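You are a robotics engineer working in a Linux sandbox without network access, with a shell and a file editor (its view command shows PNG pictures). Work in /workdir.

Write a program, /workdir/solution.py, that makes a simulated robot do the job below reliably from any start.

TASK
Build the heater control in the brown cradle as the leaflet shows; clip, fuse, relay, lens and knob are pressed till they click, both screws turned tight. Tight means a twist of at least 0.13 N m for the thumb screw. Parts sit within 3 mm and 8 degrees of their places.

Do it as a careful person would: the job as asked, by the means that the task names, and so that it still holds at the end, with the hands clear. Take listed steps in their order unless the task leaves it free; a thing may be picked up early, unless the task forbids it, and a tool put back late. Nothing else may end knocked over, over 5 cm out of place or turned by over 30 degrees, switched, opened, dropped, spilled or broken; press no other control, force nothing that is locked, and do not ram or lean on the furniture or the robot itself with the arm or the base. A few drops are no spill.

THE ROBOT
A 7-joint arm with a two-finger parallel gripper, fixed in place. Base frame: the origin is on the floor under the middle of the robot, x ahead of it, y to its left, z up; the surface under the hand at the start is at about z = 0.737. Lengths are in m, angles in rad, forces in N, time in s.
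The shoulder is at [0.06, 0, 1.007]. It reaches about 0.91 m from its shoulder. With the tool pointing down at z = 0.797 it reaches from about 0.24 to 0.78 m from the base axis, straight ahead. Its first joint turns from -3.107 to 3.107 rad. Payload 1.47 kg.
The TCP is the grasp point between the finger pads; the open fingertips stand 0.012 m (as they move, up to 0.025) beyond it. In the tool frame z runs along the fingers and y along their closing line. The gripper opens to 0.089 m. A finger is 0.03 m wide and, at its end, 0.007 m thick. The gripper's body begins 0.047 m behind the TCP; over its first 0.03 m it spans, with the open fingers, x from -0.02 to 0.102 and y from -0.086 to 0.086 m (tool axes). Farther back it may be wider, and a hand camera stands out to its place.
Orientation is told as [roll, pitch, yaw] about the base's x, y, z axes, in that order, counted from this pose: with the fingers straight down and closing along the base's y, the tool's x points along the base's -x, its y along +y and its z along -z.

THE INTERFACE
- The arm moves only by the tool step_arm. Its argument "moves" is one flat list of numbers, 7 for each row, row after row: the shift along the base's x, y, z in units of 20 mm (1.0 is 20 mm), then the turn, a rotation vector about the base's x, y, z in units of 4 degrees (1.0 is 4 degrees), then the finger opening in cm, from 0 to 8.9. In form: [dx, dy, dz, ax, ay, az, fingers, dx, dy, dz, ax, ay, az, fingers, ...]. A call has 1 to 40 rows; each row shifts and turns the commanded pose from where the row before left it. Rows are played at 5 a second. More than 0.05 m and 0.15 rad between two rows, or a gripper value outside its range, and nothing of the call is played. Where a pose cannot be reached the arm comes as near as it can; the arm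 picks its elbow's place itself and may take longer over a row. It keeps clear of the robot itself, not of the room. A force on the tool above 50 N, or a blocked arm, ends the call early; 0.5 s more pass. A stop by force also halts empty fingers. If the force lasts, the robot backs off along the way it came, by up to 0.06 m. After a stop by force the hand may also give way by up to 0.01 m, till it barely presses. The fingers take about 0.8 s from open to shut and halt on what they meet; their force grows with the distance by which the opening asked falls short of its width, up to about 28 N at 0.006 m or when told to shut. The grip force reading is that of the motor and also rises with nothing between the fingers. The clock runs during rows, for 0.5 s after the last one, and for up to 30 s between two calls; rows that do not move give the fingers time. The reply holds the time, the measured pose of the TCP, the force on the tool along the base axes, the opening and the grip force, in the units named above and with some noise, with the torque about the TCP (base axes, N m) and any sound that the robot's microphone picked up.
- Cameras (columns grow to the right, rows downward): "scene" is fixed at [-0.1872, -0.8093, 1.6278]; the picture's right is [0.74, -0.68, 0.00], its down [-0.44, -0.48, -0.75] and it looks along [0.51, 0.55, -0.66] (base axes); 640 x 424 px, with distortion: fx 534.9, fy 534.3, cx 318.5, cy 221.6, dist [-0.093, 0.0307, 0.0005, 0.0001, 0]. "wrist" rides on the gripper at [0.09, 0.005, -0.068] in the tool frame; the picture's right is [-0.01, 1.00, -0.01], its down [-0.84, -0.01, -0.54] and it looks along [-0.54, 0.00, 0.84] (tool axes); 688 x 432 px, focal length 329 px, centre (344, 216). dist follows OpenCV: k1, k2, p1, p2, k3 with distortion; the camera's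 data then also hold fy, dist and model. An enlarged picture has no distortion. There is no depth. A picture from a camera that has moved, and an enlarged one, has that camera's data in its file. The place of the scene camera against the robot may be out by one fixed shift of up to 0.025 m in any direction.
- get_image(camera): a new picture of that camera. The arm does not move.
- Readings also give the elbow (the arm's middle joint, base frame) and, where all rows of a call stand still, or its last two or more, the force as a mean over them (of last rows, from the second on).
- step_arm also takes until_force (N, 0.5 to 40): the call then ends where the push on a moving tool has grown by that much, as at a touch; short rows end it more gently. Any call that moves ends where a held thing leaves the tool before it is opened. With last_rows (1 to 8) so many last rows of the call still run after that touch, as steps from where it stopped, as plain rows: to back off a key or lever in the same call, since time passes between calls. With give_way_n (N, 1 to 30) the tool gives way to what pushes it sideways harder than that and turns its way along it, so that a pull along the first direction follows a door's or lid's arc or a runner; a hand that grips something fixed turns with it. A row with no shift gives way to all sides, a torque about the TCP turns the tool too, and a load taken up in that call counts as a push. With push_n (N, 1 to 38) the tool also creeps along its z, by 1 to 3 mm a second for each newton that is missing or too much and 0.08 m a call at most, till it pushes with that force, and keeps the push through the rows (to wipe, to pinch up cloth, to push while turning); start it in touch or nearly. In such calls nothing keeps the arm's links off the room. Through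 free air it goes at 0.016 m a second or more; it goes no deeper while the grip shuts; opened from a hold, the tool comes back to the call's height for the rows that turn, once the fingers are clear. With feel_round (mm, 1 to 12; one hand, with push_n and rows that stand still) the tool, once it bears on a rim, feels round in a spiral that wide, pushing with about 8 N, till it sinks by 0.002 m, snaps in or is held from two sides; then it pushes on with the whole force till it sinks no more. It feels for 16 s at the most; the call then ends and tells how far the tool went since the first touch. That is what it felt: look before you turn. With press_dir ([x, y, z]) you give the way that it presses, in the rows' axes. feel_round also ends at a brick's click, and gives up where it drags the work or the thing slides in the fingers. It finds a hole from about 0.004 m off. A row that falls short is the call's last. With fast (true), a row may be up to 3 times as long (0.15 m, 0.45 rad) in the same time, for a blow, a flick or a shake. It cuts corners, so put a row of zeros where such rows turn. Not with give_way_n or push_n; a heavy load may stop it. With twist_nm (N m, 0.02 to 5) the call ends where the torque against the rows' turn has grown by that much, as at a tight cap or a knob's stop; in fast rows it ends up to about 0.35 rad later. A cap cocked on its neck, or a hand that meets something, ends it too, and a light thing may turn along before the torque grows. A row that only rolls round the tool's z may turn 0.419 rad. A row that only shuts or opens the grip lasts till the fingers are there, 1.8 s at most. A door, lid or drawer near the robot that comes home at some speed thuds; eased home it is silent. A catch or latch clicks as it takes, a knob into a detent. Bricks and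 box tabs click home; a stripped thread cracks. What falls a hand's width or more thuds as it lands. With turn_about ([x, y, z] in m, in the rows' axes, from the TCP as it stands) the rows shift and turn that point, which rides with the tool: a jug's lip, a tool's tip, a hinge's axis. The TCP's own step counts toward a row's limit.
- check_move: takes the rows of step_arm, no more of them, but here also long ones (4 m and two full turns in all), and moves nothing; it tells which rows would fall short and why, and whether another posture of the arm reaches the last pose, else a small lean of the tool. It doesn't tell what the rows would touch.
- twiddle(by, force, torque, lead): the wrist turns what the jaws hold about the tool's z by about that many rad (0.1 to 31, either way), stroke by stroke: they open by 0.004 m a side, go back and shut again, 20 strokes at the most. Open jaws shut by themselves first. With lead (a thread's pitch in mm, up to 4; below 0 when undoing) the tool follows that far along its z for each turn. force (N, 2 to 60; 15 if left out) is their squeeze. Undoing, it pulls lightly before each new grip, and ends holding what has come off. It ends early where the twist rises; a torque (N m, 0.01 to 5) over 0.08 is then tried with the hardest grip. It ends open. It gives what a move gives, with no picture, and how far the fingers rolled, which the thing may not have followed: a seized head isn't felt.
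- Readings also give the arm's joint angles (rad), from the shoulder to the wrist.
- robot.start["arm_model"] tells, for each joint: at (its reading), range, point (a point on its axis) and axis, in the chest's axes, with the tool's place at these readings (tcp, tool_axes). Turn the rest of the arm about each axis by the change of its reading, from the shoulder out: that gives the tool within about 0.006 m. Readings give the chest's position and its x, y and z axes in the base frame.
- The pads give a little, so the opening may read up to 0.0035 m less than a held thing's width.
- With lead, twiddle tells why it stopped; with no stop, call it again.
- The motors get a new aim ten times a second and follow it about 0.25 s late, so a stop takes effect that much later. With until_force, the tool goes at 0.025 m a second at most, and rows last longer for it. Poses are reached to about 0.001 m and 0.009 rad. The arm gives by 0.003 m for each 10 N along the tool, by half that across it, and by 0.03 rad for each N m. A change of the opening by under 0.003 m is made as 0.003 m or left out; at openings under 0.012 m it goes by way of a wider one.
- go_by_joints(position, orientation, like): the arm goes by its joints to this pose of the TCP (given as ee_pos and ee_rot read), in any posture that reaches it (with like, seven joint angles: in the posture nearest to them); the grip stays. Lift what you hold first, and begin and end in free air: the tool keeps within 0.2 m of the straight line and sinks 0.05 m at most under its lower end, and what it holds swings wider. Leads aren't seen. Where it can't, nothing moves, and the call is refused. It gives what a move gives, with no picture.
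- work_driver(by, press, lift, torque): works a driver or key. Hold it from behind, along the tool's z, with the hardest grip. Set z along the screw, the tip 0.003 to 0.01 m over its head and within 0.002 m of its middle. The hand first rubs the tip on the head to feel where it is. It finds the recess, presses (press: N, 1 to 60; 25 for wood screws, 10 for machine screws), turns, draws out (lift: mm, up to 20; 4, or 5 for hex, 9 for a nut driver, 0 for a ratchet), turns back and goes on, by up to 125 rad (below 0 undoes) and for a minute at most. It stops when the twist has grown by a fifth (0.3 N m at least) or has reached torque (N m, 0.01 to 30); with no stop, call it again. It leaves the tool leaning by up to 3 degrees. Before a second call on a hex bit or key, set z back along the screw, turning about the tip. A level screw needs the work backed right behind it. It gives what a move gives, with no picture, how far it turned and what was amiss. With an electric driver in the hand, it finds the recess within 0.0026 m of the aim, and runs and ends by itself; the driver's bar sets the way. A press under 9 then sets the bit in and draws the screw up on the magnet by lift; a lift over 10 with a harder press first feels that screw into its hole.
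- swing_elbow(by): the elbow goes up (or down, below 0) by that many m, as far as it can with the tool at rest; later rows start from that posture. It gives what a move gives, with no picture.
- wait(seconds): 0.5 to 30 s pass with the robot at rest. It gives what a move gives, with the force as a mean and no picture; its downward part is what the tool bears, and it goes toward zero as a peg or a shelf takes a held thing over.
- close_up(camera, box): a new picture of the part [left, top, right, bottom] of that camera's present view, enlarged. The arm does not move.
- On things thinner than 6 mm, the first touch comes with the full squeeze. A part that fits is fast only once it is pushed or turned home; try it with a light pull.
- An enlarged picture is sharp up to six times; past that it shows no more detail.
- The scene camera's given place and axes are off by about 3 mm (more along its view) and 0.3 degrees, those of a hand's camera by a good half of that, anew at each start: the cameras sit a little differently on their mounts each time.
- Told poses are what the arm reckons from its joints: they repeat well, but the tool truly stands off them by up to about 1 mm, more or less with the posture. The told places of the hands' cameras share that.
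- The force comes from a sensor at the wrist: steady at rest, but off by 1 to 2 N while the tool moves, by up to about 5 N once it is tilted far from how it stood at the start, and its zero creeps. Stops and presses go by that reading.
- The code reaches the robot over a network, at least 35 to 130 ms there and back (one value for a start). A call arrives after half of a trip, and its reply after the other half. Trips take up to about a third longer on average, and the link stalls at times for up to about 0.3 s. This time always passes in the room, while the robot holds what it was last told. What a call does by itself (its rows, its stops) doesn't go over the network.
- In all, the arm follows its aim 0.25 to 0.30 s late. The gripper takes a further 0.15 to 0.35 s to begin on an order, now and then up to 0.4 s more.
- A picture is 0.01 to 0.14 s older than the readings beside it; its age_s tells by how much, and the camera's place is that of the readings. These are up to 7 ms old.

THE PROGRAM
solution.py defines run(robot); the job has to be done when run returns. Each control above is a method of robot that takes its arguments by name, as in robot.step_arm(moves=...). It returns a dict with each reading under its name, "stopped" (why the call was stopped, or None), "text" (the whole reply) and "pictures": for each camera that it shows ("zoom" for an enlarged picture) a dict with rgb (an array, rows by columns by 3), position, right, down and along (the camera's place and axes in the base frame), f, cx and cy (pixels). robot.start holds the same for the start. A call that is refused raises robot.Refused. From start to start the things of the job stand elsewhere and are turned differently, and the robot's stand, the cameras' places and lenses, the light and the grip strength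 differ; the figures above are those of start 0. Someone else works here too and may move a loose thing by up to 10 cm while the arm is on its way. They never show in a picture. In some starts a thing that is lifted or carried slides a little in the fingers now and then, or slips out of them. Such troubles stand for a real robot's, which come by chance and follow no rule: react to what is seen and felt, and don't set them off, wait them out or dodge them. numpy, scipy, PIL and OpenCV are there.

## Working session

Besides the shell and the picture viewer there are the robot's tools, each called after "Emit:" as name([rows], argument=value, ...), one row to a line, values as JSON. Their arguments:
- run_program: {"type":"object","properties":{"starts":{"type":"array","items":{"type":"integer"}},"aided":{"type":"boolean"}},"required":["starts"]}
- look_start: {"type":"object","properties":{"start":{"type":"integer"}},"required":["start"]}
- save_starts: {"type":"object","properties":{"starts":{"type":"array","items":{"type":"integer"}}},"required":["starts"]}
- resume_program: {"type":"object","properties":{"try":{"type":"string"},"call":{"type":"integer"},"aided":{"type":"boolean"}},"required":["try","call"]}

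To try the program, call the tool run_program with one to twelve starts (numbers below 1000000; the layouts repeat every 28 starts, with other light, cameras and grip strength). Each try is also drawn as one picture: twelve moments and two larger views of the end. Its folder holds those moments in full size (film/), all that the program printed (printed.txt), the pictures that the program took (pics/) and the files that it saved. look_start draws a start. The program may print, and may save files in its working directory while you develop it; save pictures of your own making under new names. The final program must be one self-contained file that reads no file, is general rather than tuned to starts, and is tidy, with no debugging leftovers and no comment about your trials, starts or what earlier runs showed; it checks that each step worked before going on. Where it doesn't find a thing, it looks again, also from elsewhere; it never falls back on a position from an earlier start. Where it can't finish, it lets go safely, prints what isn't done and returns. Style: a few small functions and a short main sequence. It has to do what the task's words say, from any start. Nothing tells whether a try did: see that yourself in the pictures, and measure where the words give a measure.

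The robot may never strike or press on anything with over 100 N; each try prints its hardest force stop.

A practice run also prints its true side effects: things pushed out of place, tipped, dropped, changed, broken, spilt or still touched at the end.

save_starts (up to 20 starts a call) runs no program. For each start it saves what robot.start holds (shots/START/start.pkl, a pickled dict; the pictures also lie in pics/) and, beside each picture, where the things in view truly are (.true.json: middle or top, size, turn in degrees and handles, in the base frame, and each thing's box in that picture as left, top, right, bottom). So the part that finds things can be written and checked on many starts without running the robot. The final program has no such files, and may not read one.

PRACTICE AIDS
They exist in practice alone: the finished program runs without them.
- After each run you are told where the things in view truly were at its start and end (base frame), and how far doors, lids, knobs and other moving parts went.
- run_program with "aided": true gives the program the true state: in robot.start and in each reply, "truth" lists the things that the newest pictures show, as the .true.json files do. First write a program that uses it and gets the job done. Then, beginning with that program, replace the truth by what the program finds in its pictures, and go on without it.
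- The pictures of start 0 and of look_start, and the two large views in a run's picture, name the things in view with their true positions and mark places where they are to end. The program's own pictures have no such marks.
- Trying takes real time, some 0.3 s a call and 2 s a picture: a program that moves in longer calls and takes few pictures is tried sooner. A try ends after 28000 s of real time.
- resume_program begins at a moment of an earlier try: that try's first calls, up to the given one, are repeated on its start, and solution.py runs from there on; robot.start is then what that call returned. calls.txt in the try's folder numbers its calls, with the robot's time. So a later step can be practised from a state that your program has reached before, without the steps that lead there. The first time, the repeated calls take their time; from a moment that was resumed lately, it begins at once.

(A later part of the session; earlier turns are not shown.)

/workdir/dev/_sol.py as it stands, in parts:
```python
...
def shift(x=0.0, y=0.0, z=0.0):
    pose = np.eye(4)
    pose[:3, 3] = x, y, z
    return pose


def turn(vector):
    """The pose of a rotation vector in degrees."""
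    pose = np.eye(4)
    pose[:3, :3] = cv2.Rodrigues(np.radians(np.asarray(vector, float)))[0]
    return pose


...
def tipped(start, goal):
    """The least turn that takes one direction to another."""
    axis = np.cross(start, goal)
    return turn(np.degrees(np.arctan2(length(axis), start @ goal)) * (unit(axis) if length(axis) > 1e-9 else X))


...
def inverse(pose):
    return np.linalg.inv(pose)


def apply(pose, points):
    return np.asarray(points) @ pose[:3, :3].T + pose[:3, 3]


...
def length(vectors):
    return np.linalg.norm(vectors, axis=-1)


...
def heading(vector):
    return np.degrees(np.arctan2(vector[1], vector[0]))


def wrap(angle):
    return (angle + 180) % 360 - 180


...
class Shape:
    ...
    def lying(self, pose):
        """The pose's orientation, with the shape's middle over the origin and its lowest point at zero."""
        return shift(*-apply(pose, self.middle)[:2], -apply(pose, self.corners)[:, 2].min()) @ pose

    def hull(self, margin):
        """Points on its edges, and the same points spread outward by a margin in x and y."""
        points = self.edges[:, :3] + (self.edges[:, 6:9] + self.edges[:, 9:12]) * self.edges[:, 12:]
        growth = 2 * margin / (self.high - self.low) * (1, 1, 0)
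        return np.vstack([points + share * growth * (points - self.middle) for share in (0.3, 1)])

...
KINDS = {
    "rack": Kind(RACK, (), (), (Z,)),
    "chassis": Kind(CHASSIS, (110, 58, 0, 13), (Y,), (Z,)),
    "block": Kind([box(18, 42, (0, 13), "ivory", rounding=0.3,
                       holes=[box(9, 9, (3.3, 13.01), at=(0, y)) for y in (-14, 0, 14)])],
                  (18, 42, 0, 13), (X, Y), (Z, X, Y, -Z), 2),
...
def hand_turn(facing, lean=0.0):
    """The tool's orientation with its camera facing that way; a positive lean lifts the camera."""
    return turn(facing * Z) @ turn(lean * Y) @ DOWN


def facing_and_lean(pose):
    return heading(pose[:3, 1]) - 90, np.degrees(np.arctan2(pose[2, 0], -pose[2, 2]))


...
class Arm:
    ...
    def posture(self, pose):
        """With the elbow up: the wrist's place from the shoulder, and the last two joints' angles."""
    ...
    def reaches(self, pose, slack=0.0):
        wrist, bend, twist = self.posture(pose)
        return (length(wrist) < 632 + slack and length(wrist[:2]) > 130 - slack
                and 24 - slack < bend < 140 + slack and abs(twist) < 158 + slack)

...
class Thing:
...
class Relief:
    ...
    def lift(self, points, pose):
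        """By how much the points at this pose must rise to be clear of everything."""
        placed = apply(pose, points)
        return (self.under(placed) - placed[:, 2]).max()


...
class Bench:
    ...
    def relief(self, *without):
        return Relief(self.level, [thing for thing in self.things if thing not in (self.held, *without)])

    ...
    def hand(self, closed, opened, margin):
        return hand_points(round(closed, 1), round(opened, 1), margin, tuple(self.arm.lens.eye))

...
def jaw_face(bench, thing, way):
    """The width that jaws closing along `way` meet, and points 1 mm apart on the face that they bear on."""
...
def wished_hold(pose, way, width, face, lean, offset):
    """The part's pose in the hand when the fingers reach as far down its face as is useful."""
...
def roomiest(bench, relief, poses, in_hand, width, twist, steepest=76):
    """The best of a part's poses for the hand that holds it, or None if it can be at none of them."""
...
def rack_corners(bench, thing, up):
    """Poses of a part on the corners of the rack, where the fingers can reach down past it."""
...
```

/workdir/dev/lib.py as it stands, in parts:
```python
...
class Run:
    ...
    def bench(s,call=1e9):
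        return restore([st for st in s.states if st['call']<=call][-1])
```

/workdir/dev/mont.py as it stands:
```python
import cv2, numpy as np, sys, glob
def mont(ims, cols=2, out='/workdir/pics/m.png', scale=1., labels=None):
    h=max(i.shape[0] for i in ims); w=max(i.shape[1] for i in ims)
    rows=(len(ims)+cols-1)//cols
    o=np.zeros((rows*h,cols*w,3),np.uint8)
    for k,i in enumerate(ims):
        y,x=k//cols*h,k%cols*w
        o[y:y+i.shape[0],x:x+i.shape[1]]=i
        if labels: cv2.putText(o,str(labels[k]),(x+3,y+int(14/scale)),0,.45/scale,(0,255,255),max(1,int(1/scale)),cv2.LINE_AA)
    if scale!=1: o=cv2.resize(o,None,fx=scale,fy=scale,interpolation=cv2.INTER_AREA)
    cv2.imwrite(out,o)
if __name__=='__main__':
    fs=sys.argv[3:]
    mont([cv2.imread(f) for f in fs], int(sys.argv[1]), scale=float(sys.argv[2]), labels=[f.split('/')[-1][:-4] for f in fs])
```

```bash
cd /workdir && cat > /tmp/w2.py <<'E'
import sys; sys.path.insert(0,'/workdir/dev')
from lib import *
r=Run('014_start12'); b=r.bench(); b.arm.aim=shift(450,200,900)@hand_turn(120)
b.things.append(Thing('rack',b.shapes['rack'],b.frame@shift(270,-80),True))
sh=b.shapes['clip']; k=KINDS['clip']
t=Thing('clip',sh,b.frame@shift(-230,-90)@turn(123*Z)@sh.lying(tipped(k.ups[0],Z))); b.things.append(t)
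rel=b.relief(t); w,f=jaw_face(b,t,-X)
ih=wished_hold(t.pose,-X,w,f,-20,0); s=roomiest(b,rel,[t.pose],ih,w,0); ih=ih@shift(*(-s.lift*s.pose[2,:3])); print(s.lift,apply(ih,sh.middle))
for g in rack_corners(b,t,Z)[24:72]:
    tool=g@inverse(ih); wr,be,tw=b.arm.posture(tool)
    print(apply(inverse(b.frame),g[:3,3]).round(),np.round([wrap(facing_and_lean(tool)[0]-heading(b.frame[:3,0])),length(wr),be,tw,rel.lift(b.hand(w,w+4,.5),tool),rel.lift(sh.hull(-1),g)]),b.arm.reaches(tool)) if b.arm.reaches(tool,25) else 0
E
python3 /tmp/w2.py
```

```text
1.70084609284811 [ 0.62  0.   26.78]
[194. -49.  16.] [150. 608.  96. 138.  10.   0.] True
[193. -48.  16.] [165. 550.  82. 143.   9.   0.] True
[191. -47.  16.] [-180.  495.   72.  149.    9.    0.] True
[193. -48.  16.] [-165.  444.   64.  156.    8.    0.] True
[194. -49.  16.] [ -60.  467.   67. -152.    8.    0.] True
[194. -49.  16.] [ -45.  520.   76. -146.   14.    0.] True
[194. -49.  16.] [ -30.  578.   88. -141.   14.    0.] True
[193. -48.  16.] [ -15.  634.  105. -134.   14.    0.] False
[ 346. -111.   16.] [135. 633.  99. 132.  14.   0.] False
[ 346. -111.   16.] [150. 575.  83. 139.  14.   0.] True
[ 347. -112.   16.] [165. 518.  71. 145.  14.   0.] True
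[ 349. -113.   16.] [-180.  469.   62.  153.   14.    0.] True
[ 347. -112.   16.] [ -75.  495.   67. -148.    8.    0.] True
[ 346. -111.   16.] [ -60.  548.   77. -142.    8.    0.] True
[ 346. -111.   16.] [ -45.  606.   91. -135.    8.    0.] True
```

```bash
cd /workdir && ls && ls dev dev/src && wc -l dev/src/*.py dev/*.py && cat dev/build.sh && cat dev/src/a_geometry.py dev/src/b_kit.py
```

```text
dev
pics
runs
shots
solution.py
start0
dev:
_sol.py
build.sh
exp1.py
explore_lib.py
hook.py
lib.py
m1.py
m2.py
m3.py
m4.py
m5.py
m6.py
measure.py
mont.py
src
test_plan.py

dev/src:
a_geometry.py
b_kit.py
c_vision.py
d_arm.py
e_bench.py
f_setup.py
g_search.py
h_grip.py
i_handle.py
j_main.py
   214 dev/src/a_geometry.py
   119 dev/src/b_kit.py
   158 dev/src/c_vision.py
   169 dev/src/d_arm.py
   183 dev/src/e_bench.py
   131 dev/src/f_setup.py
   262 dev/src/g_search.py
   173 dev/src/h_grip.py
   171 dev/src/i_handle.py
    73 dev/src/j_main.py
  1735 dev/_sol.py
     9 dev/exp1.py
    47 dev/explore_lib.py
    78 dev/hook.py
    39 dev/lib.py
     9 dev/m1.py
     8 dev/m2.py
    24 dev/m3.py
    28 dev/m4.py
     7 dev/m5.py
    22 dev/m6.py
    67 dev/measure.py
    14 dev/mont.py
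    14 dev/test_plan.py
  3754 total
#!/bin/bash
# build.sh [extra files...] : development build;  build.sh final : the finished program
cd /workdir
if [ "$1" = final ]; then cat dev/src/*.py | grep -v '#DEV' > solution.py; else cat dev/src/*.py dev/hook.py "$@" > solution.py; fi
python3 -c "import ast;ast.parse(open('solution.py').read())" && wc -l solution.py
"""Builds the heater control in its cradle, step by step as the leaflet shows.

Lengths are in mm and angles in degrees; a pose is a 4 x 4 matrix. Every thing is located by
fitting the edges of its model to pictures from the wrist camera.
"""
import copy
import functools
import itertools
from dataclasses import dataclass

import cv2
import numpy as np
from scipy.spatial import KDTree
from scipy.spatial.transform import Rotation

X, Y, Z = np.eye(3)


# ---------------------------------------------------------------- geometry

def shift(x=0.0, y=0.0, z=0.0):
    pose = np.eye(4)
    pose[:3, 3] = x, y, z
    return pose


def turn(vector):
    """The pose of a rotation vector in degrees."""
    pose = np.eye(4)
    pose[:3, :3] = cv2.Rodrigues(np.radians(np.asarray(vector, float)))[0]
    return pose


def scaled(factor):
    return np.diag([factor, factor, factor, 1.0])


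def tipped(start, goal):
    """The least turn that takes one direction to another."""
    axis = np.cross(start, goal)
    return turn(np.degrees(np.arctan2(length(axis), start @ goal)) * (unit(axis) if length(axis) > 1e-9 else X))


def rotation_vector(pose):
    return Rotation.from_matrix(pose[:3, :3]).as_rotvec(degrees=True)


def inverse(pose):
    return np.linalg.inv(pose)


def apply(pose, points):
    return np.asarray(points) @ pose[:3, :3].T + pose[:3, 3]


def unit(vectors):
    return vectors / (np.linalg.norm(vectors, axis=-1, keepdims=True) + 1e-12)


def length(vectors):
    return np.linalg.norm(vectors, axis=-1)


def dot(a, b):
    return (a * b).sum(-1)


def heading(vector):
    return np.degrees(np.arctan2(vector[1], vector[0]))


def wrap(angle):
    return (angle + 180) % 360 - 180


def nudged(pose, step, pivot):
    """The pose shifted by step[:3] and turned by step[3:6], both in the frame `pivot`."""
    return pivot @ shift(*step[:3]) @ turn(step[3:6]) @ inverse(pivot) @ pose


def spaced(low, high, pitch):
    count = max(1, int((high - low) / pitch + 0.51))
    return low + (np.arange(count) + 0.5) * (high - low) / count


def grid(*axes):
    return np.stack(np.meshgrid(*axes, indexing="ij"), -1)


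# ---------------------------------------------------------------- shapes

@dataclass
class Solid:
    """A convex body less its holes. A row of `edges` holds a point, the tangent, the normals
    of the two faces that meet there, and the radius by which the edge is rounded."""
    planes: np.ndarray
    corners: np.ndarray
    edges: np.ndarray
    colour: str = None
    holes: tuple = ()

    def moved(self, pose):
        planes = self.planes @ inverse(pose)
        turned = [self.edges[:, i:i + 3] @ pose[:3, :3].T for i in (3, 6, 9)]
        edges = np.column_stack([apply(pose, self.edges[:, :3]), *map(unit, turned),
                                 self.edges[:, 12] * length(pose[:3, 0])])
        return Solid(planes / length(planes[:, :3])[:, None], apply(pose, self.corners), edges,
                     self.colour, tuple(hole.moved(pose) for hole in self.holes))

    def contains(self, points):
        inside = (points @ self.planes[:, :3].T + self.planes[:, 3]).max(1) < 0
        for hole in self.holes:
            inside &= ~hole.contains(points)
        return inside

    def span(self, eye, rays):
        """Where the rays from `eye` enter and leave the body, in lengths of each ray."""
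        slope = self.planes[:, :3] @ rays.T + 1e-12
        cut = -(self.planes[:, :3] @ eye + self.planes[:, 3])[:, None] / slope
        enter = np.where(slope < 0, cut, 0).max(0)
        leave = np.where(slope > 0, cut, np.inf).min(0)
        for hole in self.holes:
            start, end = hole.span(eye, rays)
            enter = np.where((start <= enter) & (enter < end), end, enter)
        return enter, leave


def box(width, depth, z, colour=None, at=(0, 0), rounding=0.0, holes=()):
    middle = np.array([*at, (z[0] + z[1]) / 2])
    half = np.array([width, depth, z[1] - z[0]]) / 2
    normals = np.vstack([np.eye(3), -np.eye(3)])
    edges = []
    for along, a, b in ((X, Y, Z), (Y, Z, X), (Z, X, Y)):
        reach = half @ along - rounding
        for u, v in itertools.product((a, -a), (b, -b)):
            edges += [[*(middle + (u + v) * (half - rounding) + t * along), *along, *u, *v, rounding]
                      for t in spaced(-reach, reach, 0.8 + reach / 50)]
    corners = middle + half * np.array(list(itertools.product((-1, 1), repeat=3)))
    planes = np.column_stack([normals, -normals @ middle - np.tile(half, 2)])
    return Solid(planes, corners, np.array(edges), colour, tuple(holes))


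def rod(diameter, z, colour=None, at=(0, 0), tip=None, holes=()):
    """An upright cylinder, or a cone whose upper end has the diameter `tip`."""
    radii = diameter / 2, (tip or diameter) / 2
    angles = spaced(0, 2 * np.pi, np.pi / (8 if diameter < 10 else 16))
    out = np.column_stack([np.cos(angles), np.sin(angles), 0 * angles])
    normals = unit(out * (z[1] - z[0]) + Z * (radii[0] - radii[1]))
    rims = [[*at, height] + radius * out for height, radius in zip(z, radii)]
    edges = [[*point, *np.cross(Z, outward), *normal, *cap, 0]
             for rim, cap in zip(rims, (-Z, Z)) for point, outward, normal in zip(rim, out, normals)]
    if tip is None and colour:
        edges += [[*at, height, *way, *np.zeros(6), radii[0]]
                  for height in spaced(*z, 1.0) for way in (Z, -Z)]
    sides = np.column_stack([normals, -dot(normals, rims[0])])
    planes = np.vstack([sides, [*-Z, z[0]], [*Z, -z[1]]])
    return Solid(planes, np.vstack(rims), np.array(edges), colour, tuple(holes))


class Shape:
    """A union of solids."""

    def __init__(self, solids, scale=1.0):
        self.solids = [solid.moved(scaled(scale)) for solid in solids]
        self.corners = np.vstack([solid.corners for solid in self.solids])
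        self.low, self.high = self.corners.min(0), self.corners.max(0)
        self.middle = (self.low + self.high) / 2
        self.radius = length(self.corners - self.middle).max()
        edges = np.vstack([body.edges for solid in self.solids for body in (solid, *solid.holes)])
        self.edges = edges[self.creased(edges)]

    def contains(self, points):
        return np.any([solid.contains(points) for solid in self.solids], axis=0)

    def lying(self, pose):
        """The pose's orientation, with the shape's middle over the origin and its lowest point at zero."""
        return shift(*-apply(pose, self.middle)[:2], -apply(pose, self.corners)[:, 2].min()) @ pose

    def hull(self, margin):
        """Points on its edges, and the same points spread outward by a margin in x and y."""
        points = self.edges[:, :3] + (self.edges[:, 6:9] + self.edges[:, 9:12]) * self.edges[:, 12:]
        growth = 2 * margin / (self.high - self.low) * (1, 1, 0)
        return np.vstack([points + share * growth * (points - self.middle) for share in (0.3, 1)])

    def creased(self, edges):
        """Which edges of the single solids are edges of the union too."""
        a, b = edges[:, 6:9], edges[:, 9:12]
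        corner = edges[:, :3] + (a + b) * edges[:, 12:]
        quadrants = sum(self.contains(corner + 0.1 * (i * a + j * b))
                        for i, j in itertools.product((-1, 1), repeat=2))
        return (quadrants % 2 == 1) | (length(a) == 0) | (np.abs(dot(a, b)) > 0.01)

    def depths(self, eye, rays):
        """For each solid and ray, how many ray lengths from `eye` they meet."""
        spans = [solid.span(eye, rays) for solid in self.solids]
        return np.array([np.where(enter < leave, enter, np.inf) for enter, leave in spans])

    def hides(self, eye, points, slack=0.5):
        rays = points - eye
        return (1 - self.depths(eye, rays).min(0)) * length(rays) > slack

    def contour(self, eye):
        """Points, tangents and weights of the edges that show from `eye`."""
        point, tangent, a, b = (self.edges[:, i:i + 3] for i in (0, 3, 6, 9))
        radius, sight = self.edges[:, 12:], unit(eye - point)
        flank = length(a) == 0
        outline = flank | ((dot(a, sight) > 0) != (dot(b, sight) > 0))
        aside = unit(np.cross(tangent, sight))
        aside *= np.where(dot(aside, a + b) < 0, -1, 1)[:, None]
        point = point + radius * np.where(outline[:, None], aside, unit(a + b))
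        shown = ~self.hides(eye, point + aside * radius * np.where(flank, 0.03, 0.45 * outline)[:, None],
                            0.5 + radius[:, 0] * ~outline)
        weight = np.where(outline | (radius[:, 0] == 0), 1.0, 0.3)
        return point[shown], tangent[shown], weight[shown]


# ---------------------------------------------------------------- the kit, at its nominal size

def pocket(width, depth, top, at):
    return box(width + 4, depth + 4, (4, top), "grey", at, holes=[box(width, depth, (4, top + 0.01), at=at)])


def socket(outer, inner, top, at):
    return rod(outer, (4, top), "grey", at, holes=[rod(inner, (4, top + 0.01), at=at)])


def capped(diameter, z, colour, tip, at=(0, 0)):
    """A cylinder from z[0] to z[1] that tapers from there to z[2]."""
    return [rod(diameter, z[:2], colour, at), rod(diameter, z[1:], colour, at, tip)]


POSTS = (-72, 18), (72, -18)
RACK_PLACES = {"lamp": [(-69, 24, 8)], "plunger": [(-23, 24, 8)], "screw": [(23, 24, 8), (69, 24, 8)],
               "terminal": [(x, -24, 11.4) for x in (-69, -23, 23)], "lens": [(69, -24, 14.5)]}

CRADLE = [box(231.7, 84, (0, 12), "brown", holes=[box(191, 59.1, (6, 12.01))]),
          rod(14, (12, 12.12), "white", (-106.8, -9)),
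          *[rod(7, (12, 13), "steel", (x, y), 4) for x in (-107, 107) for y in (-32, 32)]]
RACK = [box(184, 88, (0, 17), "slate",
            holes=[*[rod(d, (8, 17.01), at=(x, y)) for d, x, y in
                     ((9, -69, 24), (9.7, -23, 24), (5, 23, 24), (5, 69, 24), (9.8, 69, -24))],
                   *[box(9.2, 9.2, (11.4, 17.01), at=(x, -24)) for x in (-69, -23, 23)]]),
        *[rod(7, (17, 18), "steel", (x, 0), 4) for x in (-84, 84)]]
LEAFLET = [box(400, 1, (0, 280)).moved(turn(-28 * X)), box(400, 170, (0, 2), at=(0, 85))]
CHASSIS = [box(190, 58, (0, 13), "grey", holes=[box(190.02, 11.2, (8, 13.01)), box(184, 52, (4, 13.01))]),
           pocket(19, 43, 9, (-53, 0)), pocket(11, 33, 9, (-28, 0)), pocket(10, 31, 9, (-6, 0)),
           pocket(19, 25, 9, (17, -9)), pocket(19, 9, 9, (17, 16)),
           pocket(11, 17, 8, (-86, 0)), pocket(11, 17, 8, (86, 0)),
           socket(13.2, 8.8, 16, (-72, -16)), socket(13.2, 8.8, 10, (71, 15)),
           *[socket(9.2, 4.3, 36.6, at) for at in POSTS], *capped(4.9, (4, 9, 10), "grey", 3, (46, 0)),
           *[box(5, 5, (4, 19), "grey", (x, y), 0.8) for x in (-89.45, 89.45) for y in (-23.45, 23.45)]]
COVER = [box(190, 58, (0, 27), "cream",
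             holes=[*[rod(d, (23.99, 27.01), at=at) for d, at in
                      ((5.5, POSTS[0]), (5.5, POSTS[1]), (10.4, (-72, -16)), (8, (46, 0)), (8.9, (71, 15)))],
                    box(190.02, 11, (-0.01, 5.6)), box(184, 52, (-0.01, 24))])]


@dataclass
class Kind:
    solids: list
    hold: tuple             # width, depth, bottom and top of the piece that the jaws take
    jaws: tuple             # the axes along which the jaws may close to fit it; none if it is round
    ups: tuple              # which of its directions can point up when it lies loose
    alike: int = 1          # how many turns about its z count as the same
    marks: tuple = ()       # faces of a plain box that show print or works
    clicks: bool = False


KINDS = {
    "rack": Kind(RACK, (), (), (Z,)),
    "chassis": Kind(CHASSIS, (110, 58, 0, 13), (Y,), (Z,)),
    "block": Kind([box(18, 42, (0, 13), "ivory", rounding=0.3,
                       holes=[box(9, 9, (3.3, 13.01), at=(0, y)) for y in (-14, 0, 14)])],
                  (18, 42, 0, 13), (X, Y), (Z, X, Y, -Z), 2),
    "terminal": Kind([box(8, 8, (0, 17), "brass", rounding=0.3), *capped(7.2, (17, 20, 21), "steel", 5.9)],
                     (8, 8, 0, 17), (X, Y), (Z, X, -Z), 4),
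    "cut-out": Kind([box(8.7, 30, (0, 18), "iron")], (8.7, 30, 0, 18), (X, Y), (Z, X, Y), marks=(-X, -Y)),
    "clip": Kind([box(13.3, 11.8, (0, 14.7), "copper", holes=[box(9.9, 11.82, (-0.01, 13))])],
                 (13.3, 11.8, 0, 14.7), (X,), (Y, Z, X, -Z), 2, clicks=True),
    "capacitor": Kind([box(18, 8, (0, 19), "yellow", rounding=1)], (18, 8, 0, 19), (X, Y), (Z, Y, X), 2),
    "relay": Kind([box(18, 24, (0, 24), "blue", rounding=1)], (18, 24, 0, 24), (X, Y), (X, Z), 2, (Z,), True),
    "fuse": Kind([box(10, 32, (0, 21), "red", rounding=1)], (10, 32, 0, 21), (X, Y), (X, Z, Y), 2, (Z,), True),
    "grommet": Kind([box(10, 16, (0, 18), "black", rounding=1.2),
                     rod(9, (5, 16), "black").moved(shift(z=9) @ turn(90 * Y))],
                    (10, 16, 0, 18), (Y,), (Z, Y, X)),
    "plunger": Kind(capped(8.3, (0, 38.7, 42), "green", 5.2), (8.3, 8.3, 16, 38.5), (), (Z, X), 18),
    "spindle": Kind([rod(26, (0, 7.5), "white"), rod(18, (7.5, 10), "white"),
                     *capped(6, (10, 50.8, 52.4), "white", 4)], (6, 6, 18, 50), (), (Z, unit(X - 0.23 * Z)), 18),
    "lamp": Kind([rod(8, (0, 9.7), "black"), *capped(7.3, (9.7, 20.6, 23.9), "amber", 5)],
                 (7.3, 7.3, 10, 21), (), (Z, X), 18),
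    "cover": Kind(COVER, (130, 58, 0, 27), (Y,), (Z,)),
    "screw": Kind([rod(3.8, (0, 10.3), "steel"), rod(10, (10.3, 15.3), "steel"), rod(17.9, (15.3, 25.4), "steel")],
                  (18, 18, 15.5, 25.4), (), (X, -Z), 18),
    "knob": Kind([rod(27.9, (0, 13.2), "black"), *capped(26.4, (13.2, 16.4, 18), "black", 23),
                  box(1.6, 9.4, (18, 18.12), "white", (0, 6.4))], (28, 28, 0, 13), (), (Z, X, -Z), clicks=True),
    "lens": Kind([rod(8, (0, 2.5), "orange"), *capped(13, (2.5, 10.6, 13.2), "orange", 10)],
                 (13, 13, 2.6, 10.6), (), (Z, X, -Z), 18, clicks=True),
}

# The least and the most of red over green, green over blue, and lightness over the ground's, as logarithms.
COLOURS = {
    "black": ((-0.3, -0.2, -3), (0.2, 0.3, -0.05)), "slate": ((-0.2, -0.25, -0.9), (0.12, 0.12, 0.2)),
    "iron": ((-0.3, -0.2, -0.8), (0.2, 0.3, 0.6)), "grey": ((-0.2, -0.22, -0.6), (0.14, 0.14, 0.9)),
    "cream": ((-0.12, -0.02, -0.1), (0.18, 0.4, 3)), "blue": ((-1.2, -1.2, -3), (0.02, -0.13, 3)),
    "red": ((0.45, -0.3, -3), (2, 0.35, 3)), "orange": ((0.2, 0.35, -0.7), (1, 2, 3)),
    "amber": ((0.08, 0.2, -0.7), (0.7, 1.1, 3)), "copper": ((-0.15, 0.1, -3), (0.8, 0.8, 0.8)),
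    "brass": ((-0.35, 0.18, -3), (0.65, 1, 0.9)), "yellow": ((-0.14, 0.35, -0.4), (0.35, 2, 3)),
    "green": ((-2, 0, -3), (-0.25, 1, 3)),
    **dict.fromkeys(("steel", "white", "ivory"), ((-0.16, -0.2, -0.2), (0.18, 0.28, 3))),
}


@dataclass
class Seat:
    name: str
    place: tuple            # in the chassis's frame
    hosts: tuple = ("chassis",)
    yaw: float = 0.0


STEPS = [
    Seat("chassis", (0, 0, 0), ("cradle",)),
    Seat("block", (-53, 0, 4)),
    *[Seat("terminal", (-53, y, 7.3), ("chassis", "block")) for y in (14, 0, -14)],
    Seat("cut-out", (-6, 0, 4)),
    Seat("clip", (-6, 0, 9), ("chassis", "cut-out")),
    Seat("capacitor", (17, 16, 4)), Seat("relay", (17, -9, 4)), Seat("fuse", (-28, 0, 4)),
    Seat("grommet", (-86, 0, 4), yaw=180), Seat("grommet", (86, 0, 4)),
    Seat("plunger", (-72, -16, 4)), Seat("spindle", (46, 0, 4)), Seat("lamp", (71, 15, 4)),
    Seat("cover", (0, 0, 13)),
    *[Seat("screw", (*post, 29.7), ("cover",)) for post in POSTS],
    Seat("knob", (46, 0, 41.5), ("cover", "spindle")), Seat("lens", (71, 15, 37.5), ("cover",)),
]
```

```bash
cd /workdir && cat dev/src/c_vision.py dev/src/d_arm.py
```

```text
# ---------------------------------------------------------------- fitting shapes to pictures

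class View:
    """A picture, the pose of its camera, and the (shape, pose) pairs that may hide things in it."""

    def __init__(self, picture, pose, screens=()):
        self.rgb = picture["rgb"]
        self.focal, self.centre = picture["f"], np.array([picture["cx"], picture["cy"]]) - 0.5
        self.size = np.array(self.rgb.shape[1::-1])
        self.pose, self.screens = pose, list(screens)
        self.tone = np.log(self.rgb.astype(np.float32) + 25)
        self.blurs = {}

    @property
    def eye(self):
        return self.pose[:3, 3]

    def blurred(self, sigma):
        sigma = round(2 * sigma) / 2
        if sigma not in self.blurs:
            self.blurs[sigma] = cv2.GaussianBlur(self.tone, (0, 0), sigma)
        return self.blurs[sigma]

    def pixels(self, local):
        return self.focal * local[..., :2] / np.maximum(local[..., 2:], 1) + self.centre

    def project(self, points):
        return self.pixels(apply(inverse(self.pose), points))

    def rays(self, pixels):
        flat = (np.asarray(pixels, float) - self.centre) / self.focal
        return flat @ self.pose[:3, :2].T + self.pose[:3, 2]

    def on_level(self, pixels, height):
        rays = self.rays(pixels)
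        return self.eye + rays * (height - self.eye[2]) / np.minimum(rays[..., 2:], -1e-3)

    def frames(self, pixels, margin=3):
        return np.all((pixels > margin) & (pixels < self.size - 1 - margin), axis=-1)

    def sees(self, points):
        seen = self.frames(self.project(points))
        for shape, pose in self.screens:
            back = inverse(pose)
            seen &= ~shape.hides(apply(back, self.eye), apply(back, points), 1.5)
        return seen

    def contour(self, shape, pose):
        """The visible edge points of a shape, with their pixels, normals there and weights."""
        points, tangents, weights = shape.contour(apply(inverse(pose), self.eye))
        placed = apply(pose, points)
        pixels = self.project(placed)
        along = (self.project(apply(pose, points + 0.1 * tangents)) - pixels) * 10
        foreshortening = length(along) * length(placed - self.eye) / self.focal
        seen = self.sees(placed) & (foreshortening > 0.2)
        normals = unit(along) @ [[0, 1], [-1, 0]]
        return points[seen], pixels[seen], normals[seen], (weights * np.minimum(foreshortening, 1))[seen]

    def silhouette(self, shape, pose):
        return filled([self.project(apply(pose, solid.corners)) for solid in shape.solids], self.size)

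    def zoom(self, point):
        """Pixels per mm at a point."""
        return self.focal / max(apply(inverse(self.pose), point)[2], 1)


def sample(image, pixels):
    grid = np.asarray(pixels, np.float32)
    return cv2.remap(image, grid, None, cv2.INTER_LINEAR, borderMode=cv2.BORDER_REPLICATE)


def filled(outlines, size):
    """A mask of the convex hulls of several sets of pixels."""
    mask = np.zeros(size[::-1], np.uint8)
    for pixels in outlines:
        cv2.fillConvexPoly(mask, cv2.convexHull(np.int32(np.clip(pixels, -8000, 8000) * 4)), 1, shift=2)
    return mask


def disc(radius):
    return cv2.getStructuringElement(cv2.MORPH_ELLIPSE, (2 * round(radius) + 1,) * 2)


def nearest_edges(view, pixels, normals, reach):
    """How many pixels along each normal the picture has an edge, and how distinct it is (0 to 1)."""
    step = max(0.7, reach / 10)
    image = view.blurred(max(1.0, step))
    offsets = np.arange(-12, 13) * step
    lines = pixels[:, None] + offsets[:, None] * normals[:, None]
    aside = 2 * step * (normals @ [[0, 1], [-1, 0]])[:, None]
    left, middle, right = (sample(image, lines + k * aside) for k in (-1, 0, 1))
    across = length(np.gradient(left + middle + right, axis=1)) / 3 * max(1.0, step) / step
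    strength = np.maximum(across - length(right - left) / 4, 0)
    peak = (across[:, 1:-1] >= across[:, :-2]) & (across[:, 1:-1] > across[:, 2:])
    distinct = peak * (strength ** 2 / (strength ** 2 + 0.02 ** 2))[:, 1:-1]
    merit = distinct * strength[:, 1:-1] ** 0.3 * np.exp(-(offsets[1:-1] / reach) ** 2)
    rows, best = np.arange(len(pixels)), merit.argmax(1)
    before, at, after = (across[rows, best + k] for k in range(3))
    fraction = np.clip((before - after) / (2 * (before - 2 * at + after) - 1e-9), -0.5, 0.5)
    return offsets[best + 1] + fraction * step, distinct[rows, best]


def fit(views, shapes, arrange, spread, reaches):
    """The parameters for which arrange(parameters), a pose for each view, lays the shapes on the
    pictures' edges. `spread` is how far each parameter is expected to be from zero."""
    values, stiffness = np.zeros(len(spread)), 1 / np.square(spread)
    for reach in reaches:
        poses = arrange(values)
        varied = [arrange(values + 1e-3 * step) for step in np.eye(len(values))]
        rows = [edge_equations(view, shape, poses[i], [other[i] for other in varied], reach)
                for i, (view, shape) in enumerate(zip(views, shapes))]
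        weights, gaps, slopes = np.split(np.vstack(rows), [1, 2], axis=1)
        change = np.zeros(len(values))
        for attempt in range(6):
            softness = reach / (3 if attempt else 1)
            trust = 15 * weights / (1 + ((gaps - slopes @ change[:, None]) / softness) ** 2) ** 1.5
            change = np.linalg.solve(slopes.T @ (trust * slopes) + np.diag(stiffness),
                                     slopes.T @ (trust * gaps)[:, 0] - stiffness * values)
        values += change
    return values


def edge_equations(view, shape, pose, varied, reach):
    """For each contour point: its weight, its gap to the picture's edge, and how parameters move it."""
    points, pixels, normals, weights = view.contour(shape, pose)
    if not len(points):
        return np.zeros((0, 2 + len(varied)))
    zoom = view.zoom(apply(pose, points.mean(0)))
    gaps, distinct = nearest_edges(view, pixels, normals, max(2.0, reach * zoom))
    slopes = [dot(view.project(apply(other, points)) - pixels, normals) / zoom / 1e-3 for other in varied]
    return np.column_stack([weights * distinct, gaps / zoom, *slopes])


def refine(views, shape, pose, spread=(3, 3, 1, 0.2, 0.2, 8), reaches=(2, 1.5, 1, 0.6, 0.4), axes=np.eye(4)):
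    """The pose that suits the pictures best; `spread` is in mm and degrees along `axes`."""
    pivot = shift(*(apply(pose, shape.middle) - axes[:3, 3])) @ axes
    step = fit(views, [shape] * len(views), lambda s: [nudged(pose, s, pivot)] * len(views), spread, reaches)
    return nudged(pose, step, pivot)


def support(views, shape, pose):
    """The length of contour that lies on edges in the pictures, and the length that is in view."""
    found = total = 0.0
    for view in views:
        points, pixels, normals, weights = view.contour(shape, pose)
        if len(points):
            tolerance = 0.8 + 0.25 * view.zoom(apply(pose, points.mean(0)))
            gaps, distinct = nearest_edges(view, pixels, normals, 1.5 * tolerance)
            found += (weights * distinct) @ np.exp(-(gaps / tolerance) ** 4)
            total += weights.sum()
    return found, total


def agreement(views, shape, pose):
    found, total = support(views, shape, pose)
    return found / (total + 3)


# ---------------------------------------------------------------- the hand and the arm

class Trouble(Exception):
    """Something did not go as planned; the step can be tried again."""


DOWN = np.diag([-1.0, 1, -1, 1])


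def hand_turn(facing, lean=0.0):
    """The tool's orientation with its camera facing that way; a positive lean lifts the camera."""
    return turn(facing * Z) @ turn(lean * Y) @ DOWN


def facing_and_lean(pose):
    return heading(pose[:3, 1]) - 90, np.degrees(np.arctan2(pose[2, 0], -pose[2, 2]))


def fingertip(opening):
    """How far the fingertips stand beyond the TCP; the fingers swing on links of 55 mm."""
    return np.sqrt(55 ** 2 - (opening / 2 - 9) ** 2) - 29.85


@functools.lru_cache(maxsize=32)
def finger_shape(opening):
    solids = []
    for side in (-1, 1):
        for inner, thickness, half, tip in ((0, 2, 14.7, fingertip(opening) - 1), (2, 5, 15.75, fingertip(opening))):
            y = side * (opening / 2 + inner + thickness / 2)
            corner = rod(7.2, (-thickness / 2, thickness / 2), "black")
            solids += [box(2 * half, thickness, (tip - 41, tip - 3.6), "black", (0, y)),
                       box(2 * half - 7.2, thickness, (tip - 41, tip), "black", (0, y)),
                       *[corner.moved(shift(x * (half - 3.6), y, tip - 3.6) @ turn(90 * X)) for x in (-1, 1)]]
        solids.append(box(14.7, 7, (tip - 41, tip - 11), "black", (0, side * (opening / 2 + 10.5))))
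    return Shape(solids)


@functools.lru_cache(maxsize=32)
def finger_screen(opening):
    """A generous outline of the fingers, for what they hide from the camera."""
    tip = fingertip(opening)
    return Shape([box(width, outer - inner, (tip - back, tip - front), at=(0, side * (opening + inner + outer) / 2))
                  for side in (-1, 1)
                  for width, inner, outer, front, back in ((29.6, -0.1, 2, 0.6, 42), (32.4, 1.7, 7.6, -0.4, 42),
                                                           (18, 7, 15, 10, 42), (32, 2, 18, 39, 60),
                                                           (32, 2, 36, 48, 80))])


def camera_pose(picture):
    pose = shift(*(1000 * np.asarray(picture["position"])))
    axes = np.column_stack([picture["right"], picture["down"], picture["along"]])
    pose[:3, :3] = Rotation.from_matrix(axes).as_matrix()
    return pose


def between(start, goal, pace=30.0):
    """Rows along the straight way from one pose to another, at most `pace` mm apart."""
    way, spin = goal[:3, 3] - start[:3, 3], rotation_vector(inverse(start) @ goal)
    count = int(max(length(way) / pace, length(spin) / 8)) + 1
    return [shift(*(t * way)) @ start @ turn(t * spin) for t in np.arange(1, count + 1) / count]


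class Arm:
    def __init__(self, robot):
        self.robot, self.clicked = robot, False
        self.note(robot.start)
        self.aim, self.opening = self.pose, self.width
        self.shoulder = 1000 * np.add(robot.start["chest position"], robot.start["arm_model"]["point"][1])
        picture = self.call("get_image", camera="wrist")["pictures"]["wrist"]
        self.lens = View(picture, inverse(self.pose) @ camera_pose(picture))
        self.correction = np.eye(4)

    def note(self, reply):
        self.pose = shift(*(1000 * np.asarray(reply["ee_pos"])))
        self.pose[:3, :3] = Rotation.from_euler("xyz", reply["ee_rot"]).as_matrix() @ DOWN[:3, :3]
        self.force, self.joints = np.array(reply["ft_force"]), np.degrees(reply["joint angles"])
        self.width = float(np.clip(1000 * reply["grip_width"], 0, 89))

    def call(self, name, **arguments):
        reply = getattr(self.robot, name)(**arguments)
        if "ee_pos" in reply:
            self.note(reply)
        self.clicked |= "click" in reply["text"]
        return reply

    def rows(self, poses):
        return [float(value) for a, b in zip([self.aim, *poses], poses)
                for value in (*((b - a)[:3, 3] / 20), *(rotation_vector(b @ inverse(a)) / 4), self.opening / 10)]

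    def follow(self, poses, **options):
        """Plays the poses as rows; returns why the arm stopped short, or None."""
        for first in range(0, len(poses), 40):
            batch = poses[first:first + 40]
            reply = self.call("step_arm", moves=self.rows(batch), **options)
            stopped = reply["stopped"] or ("out of reach" if "out of reach" in reply["text"] else None)
            if stopped:
                self.aim = self.aim_after_stop(batch) if "row's line" in stopped else self.pose
                return stopped
            self.aim = self.pose if "push_n" in options else batch[-1]
        return None

    def aim_after_stop(self, batch):
        line = [pose for a, b in zip([self.aim, *batch], batch) for pose in between(a, b, 0.25)]
        return min(line, key=lambda pose: length((pose - self.pose)[:3, 3]))

    def move(self, goal, pace=30.0, **options):
        return self.follow(between(self.aim, goal, pace), **options)

    def rise(self, height, pace=10.0, **options):
        return self.move(shift(z=height) @ self.aim, pace, **options)

    def set_fingers(self, opening):
        self.opening = float(np.clip(opening, 0, 89))
        self.follow([self.aim] * 2)

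    def posture(self, pose):
        """With the elbow up: the wrist's place from the shoulder, and the last two joints' angles."""
        axis = pose[:3, 2]
        behind = pose[:3, 3] - 247 * axis - self.shoulder
        forearm = unit(behind)
        for _ in range(4):
            aside = unit(forearm - (forearm @ axis) * axis)
            wrist = behind - 76 * aside
            stretch, ahead = length(wrist), unit(wrist)
            drop = np.arccos(min(1, (351 ** 2 + stretch ** 2 - 298 ** 2) / (2 * 351 * stretch))) + 0.222
            forearm = np.cos(drop) * ahead - np.sin(drop) * unit(Z - ahead[2] * ahead)
        over = unit(np.cross(forearm, axis)) @ unit(np.cross(Z, wrist)) < -0.3
        bend = np.degrees(np.arccos(forearm @ axis)) * (-1 if over else 1)
        return wrist, bend, heading(aside @ pose[:3, :2] * (1, -1))

    def wrist_turn(self, pose):
        return self.posture(pose)[2]

    def reaches(self, pose, slack=0.0):
        wrist, bend, twist = self.posture(pose)
        return (length(wrist) < 632 + slack and length(wrist[:2]) > 130 - slack
                and 24 - slack < bend < 140 + slack and abs(twist) < 158 + slack)

    def sweep(self, start, goal):
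        """Rows from one pose to another that turn the hand the way its last joint allows."""
        (facing, lean), (last_facing, last_lean) = facing_and_lean(start), facing_and_lean(goal)
        (wrist, _, twist), (last_wrist, _, last_twist) = self.posture(start), self.posture(goal)
        spin = wrap(heading(last_wrist) - heading(wrist)) - last_twist + twist
        spin += wrap(last_facing - facing - spin)
        way = goal[:3, 3] - start[:3, 3]
        count = int(max(length(way) / 35, np.hypot(spin, last_lean - lean) / 7.5)) + 1
        poses = [shift(*(start[:3, 3] + t * way)) @ hand_turn(facing + t * spin, lean + t * (last_lean - lean))
                 for t in np.arange(1, count) / count]
        return [pose for a, b in zip([start, *poses], [*poses, goal]) for pose in between(a, b, 36)]

    def view(self, point=None, radius=None):
        """A picture from the wrist; enlarged to `radius` mm round a point if one is given."""
        if point is None:
            picture = self.call("get_image", camera="wrist")["pictures"]["wrist"]
        else:
            local, size = apply(inverse(self.pose), point), self.lens.size
            half = size / 2 * np.clip(2 * radius * self.lens.zoom(local) / size[1], 1 / 6, 0.99)
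            middle = np.clip(self.lens.project(local), half + 0.01, size - half - 0.01)
            frame = [float(value) for value in (*(middle - half), *(middle + half))]
            picture = self.call("close_up", camera="wrist", box=frame)["pictures"]["zoom"]
        return View(picture, camera_pose(picture) @ self.correction,
                    [(finger_screen(round(2 * self.width) / 2), self.pose)])

    def viewpoint(self, point, facing, lean, slant, distance):
        """The pose from which the camera sees a point along a ray `slant` degrees off the vertical."""
        eye = point + distance * apply(turn(facing * Z) @ turn(-slant * Y), Z)
        return shift(*eye) @ hand_turn(facing, lean) @ shift(*-self.lens.eye)
```

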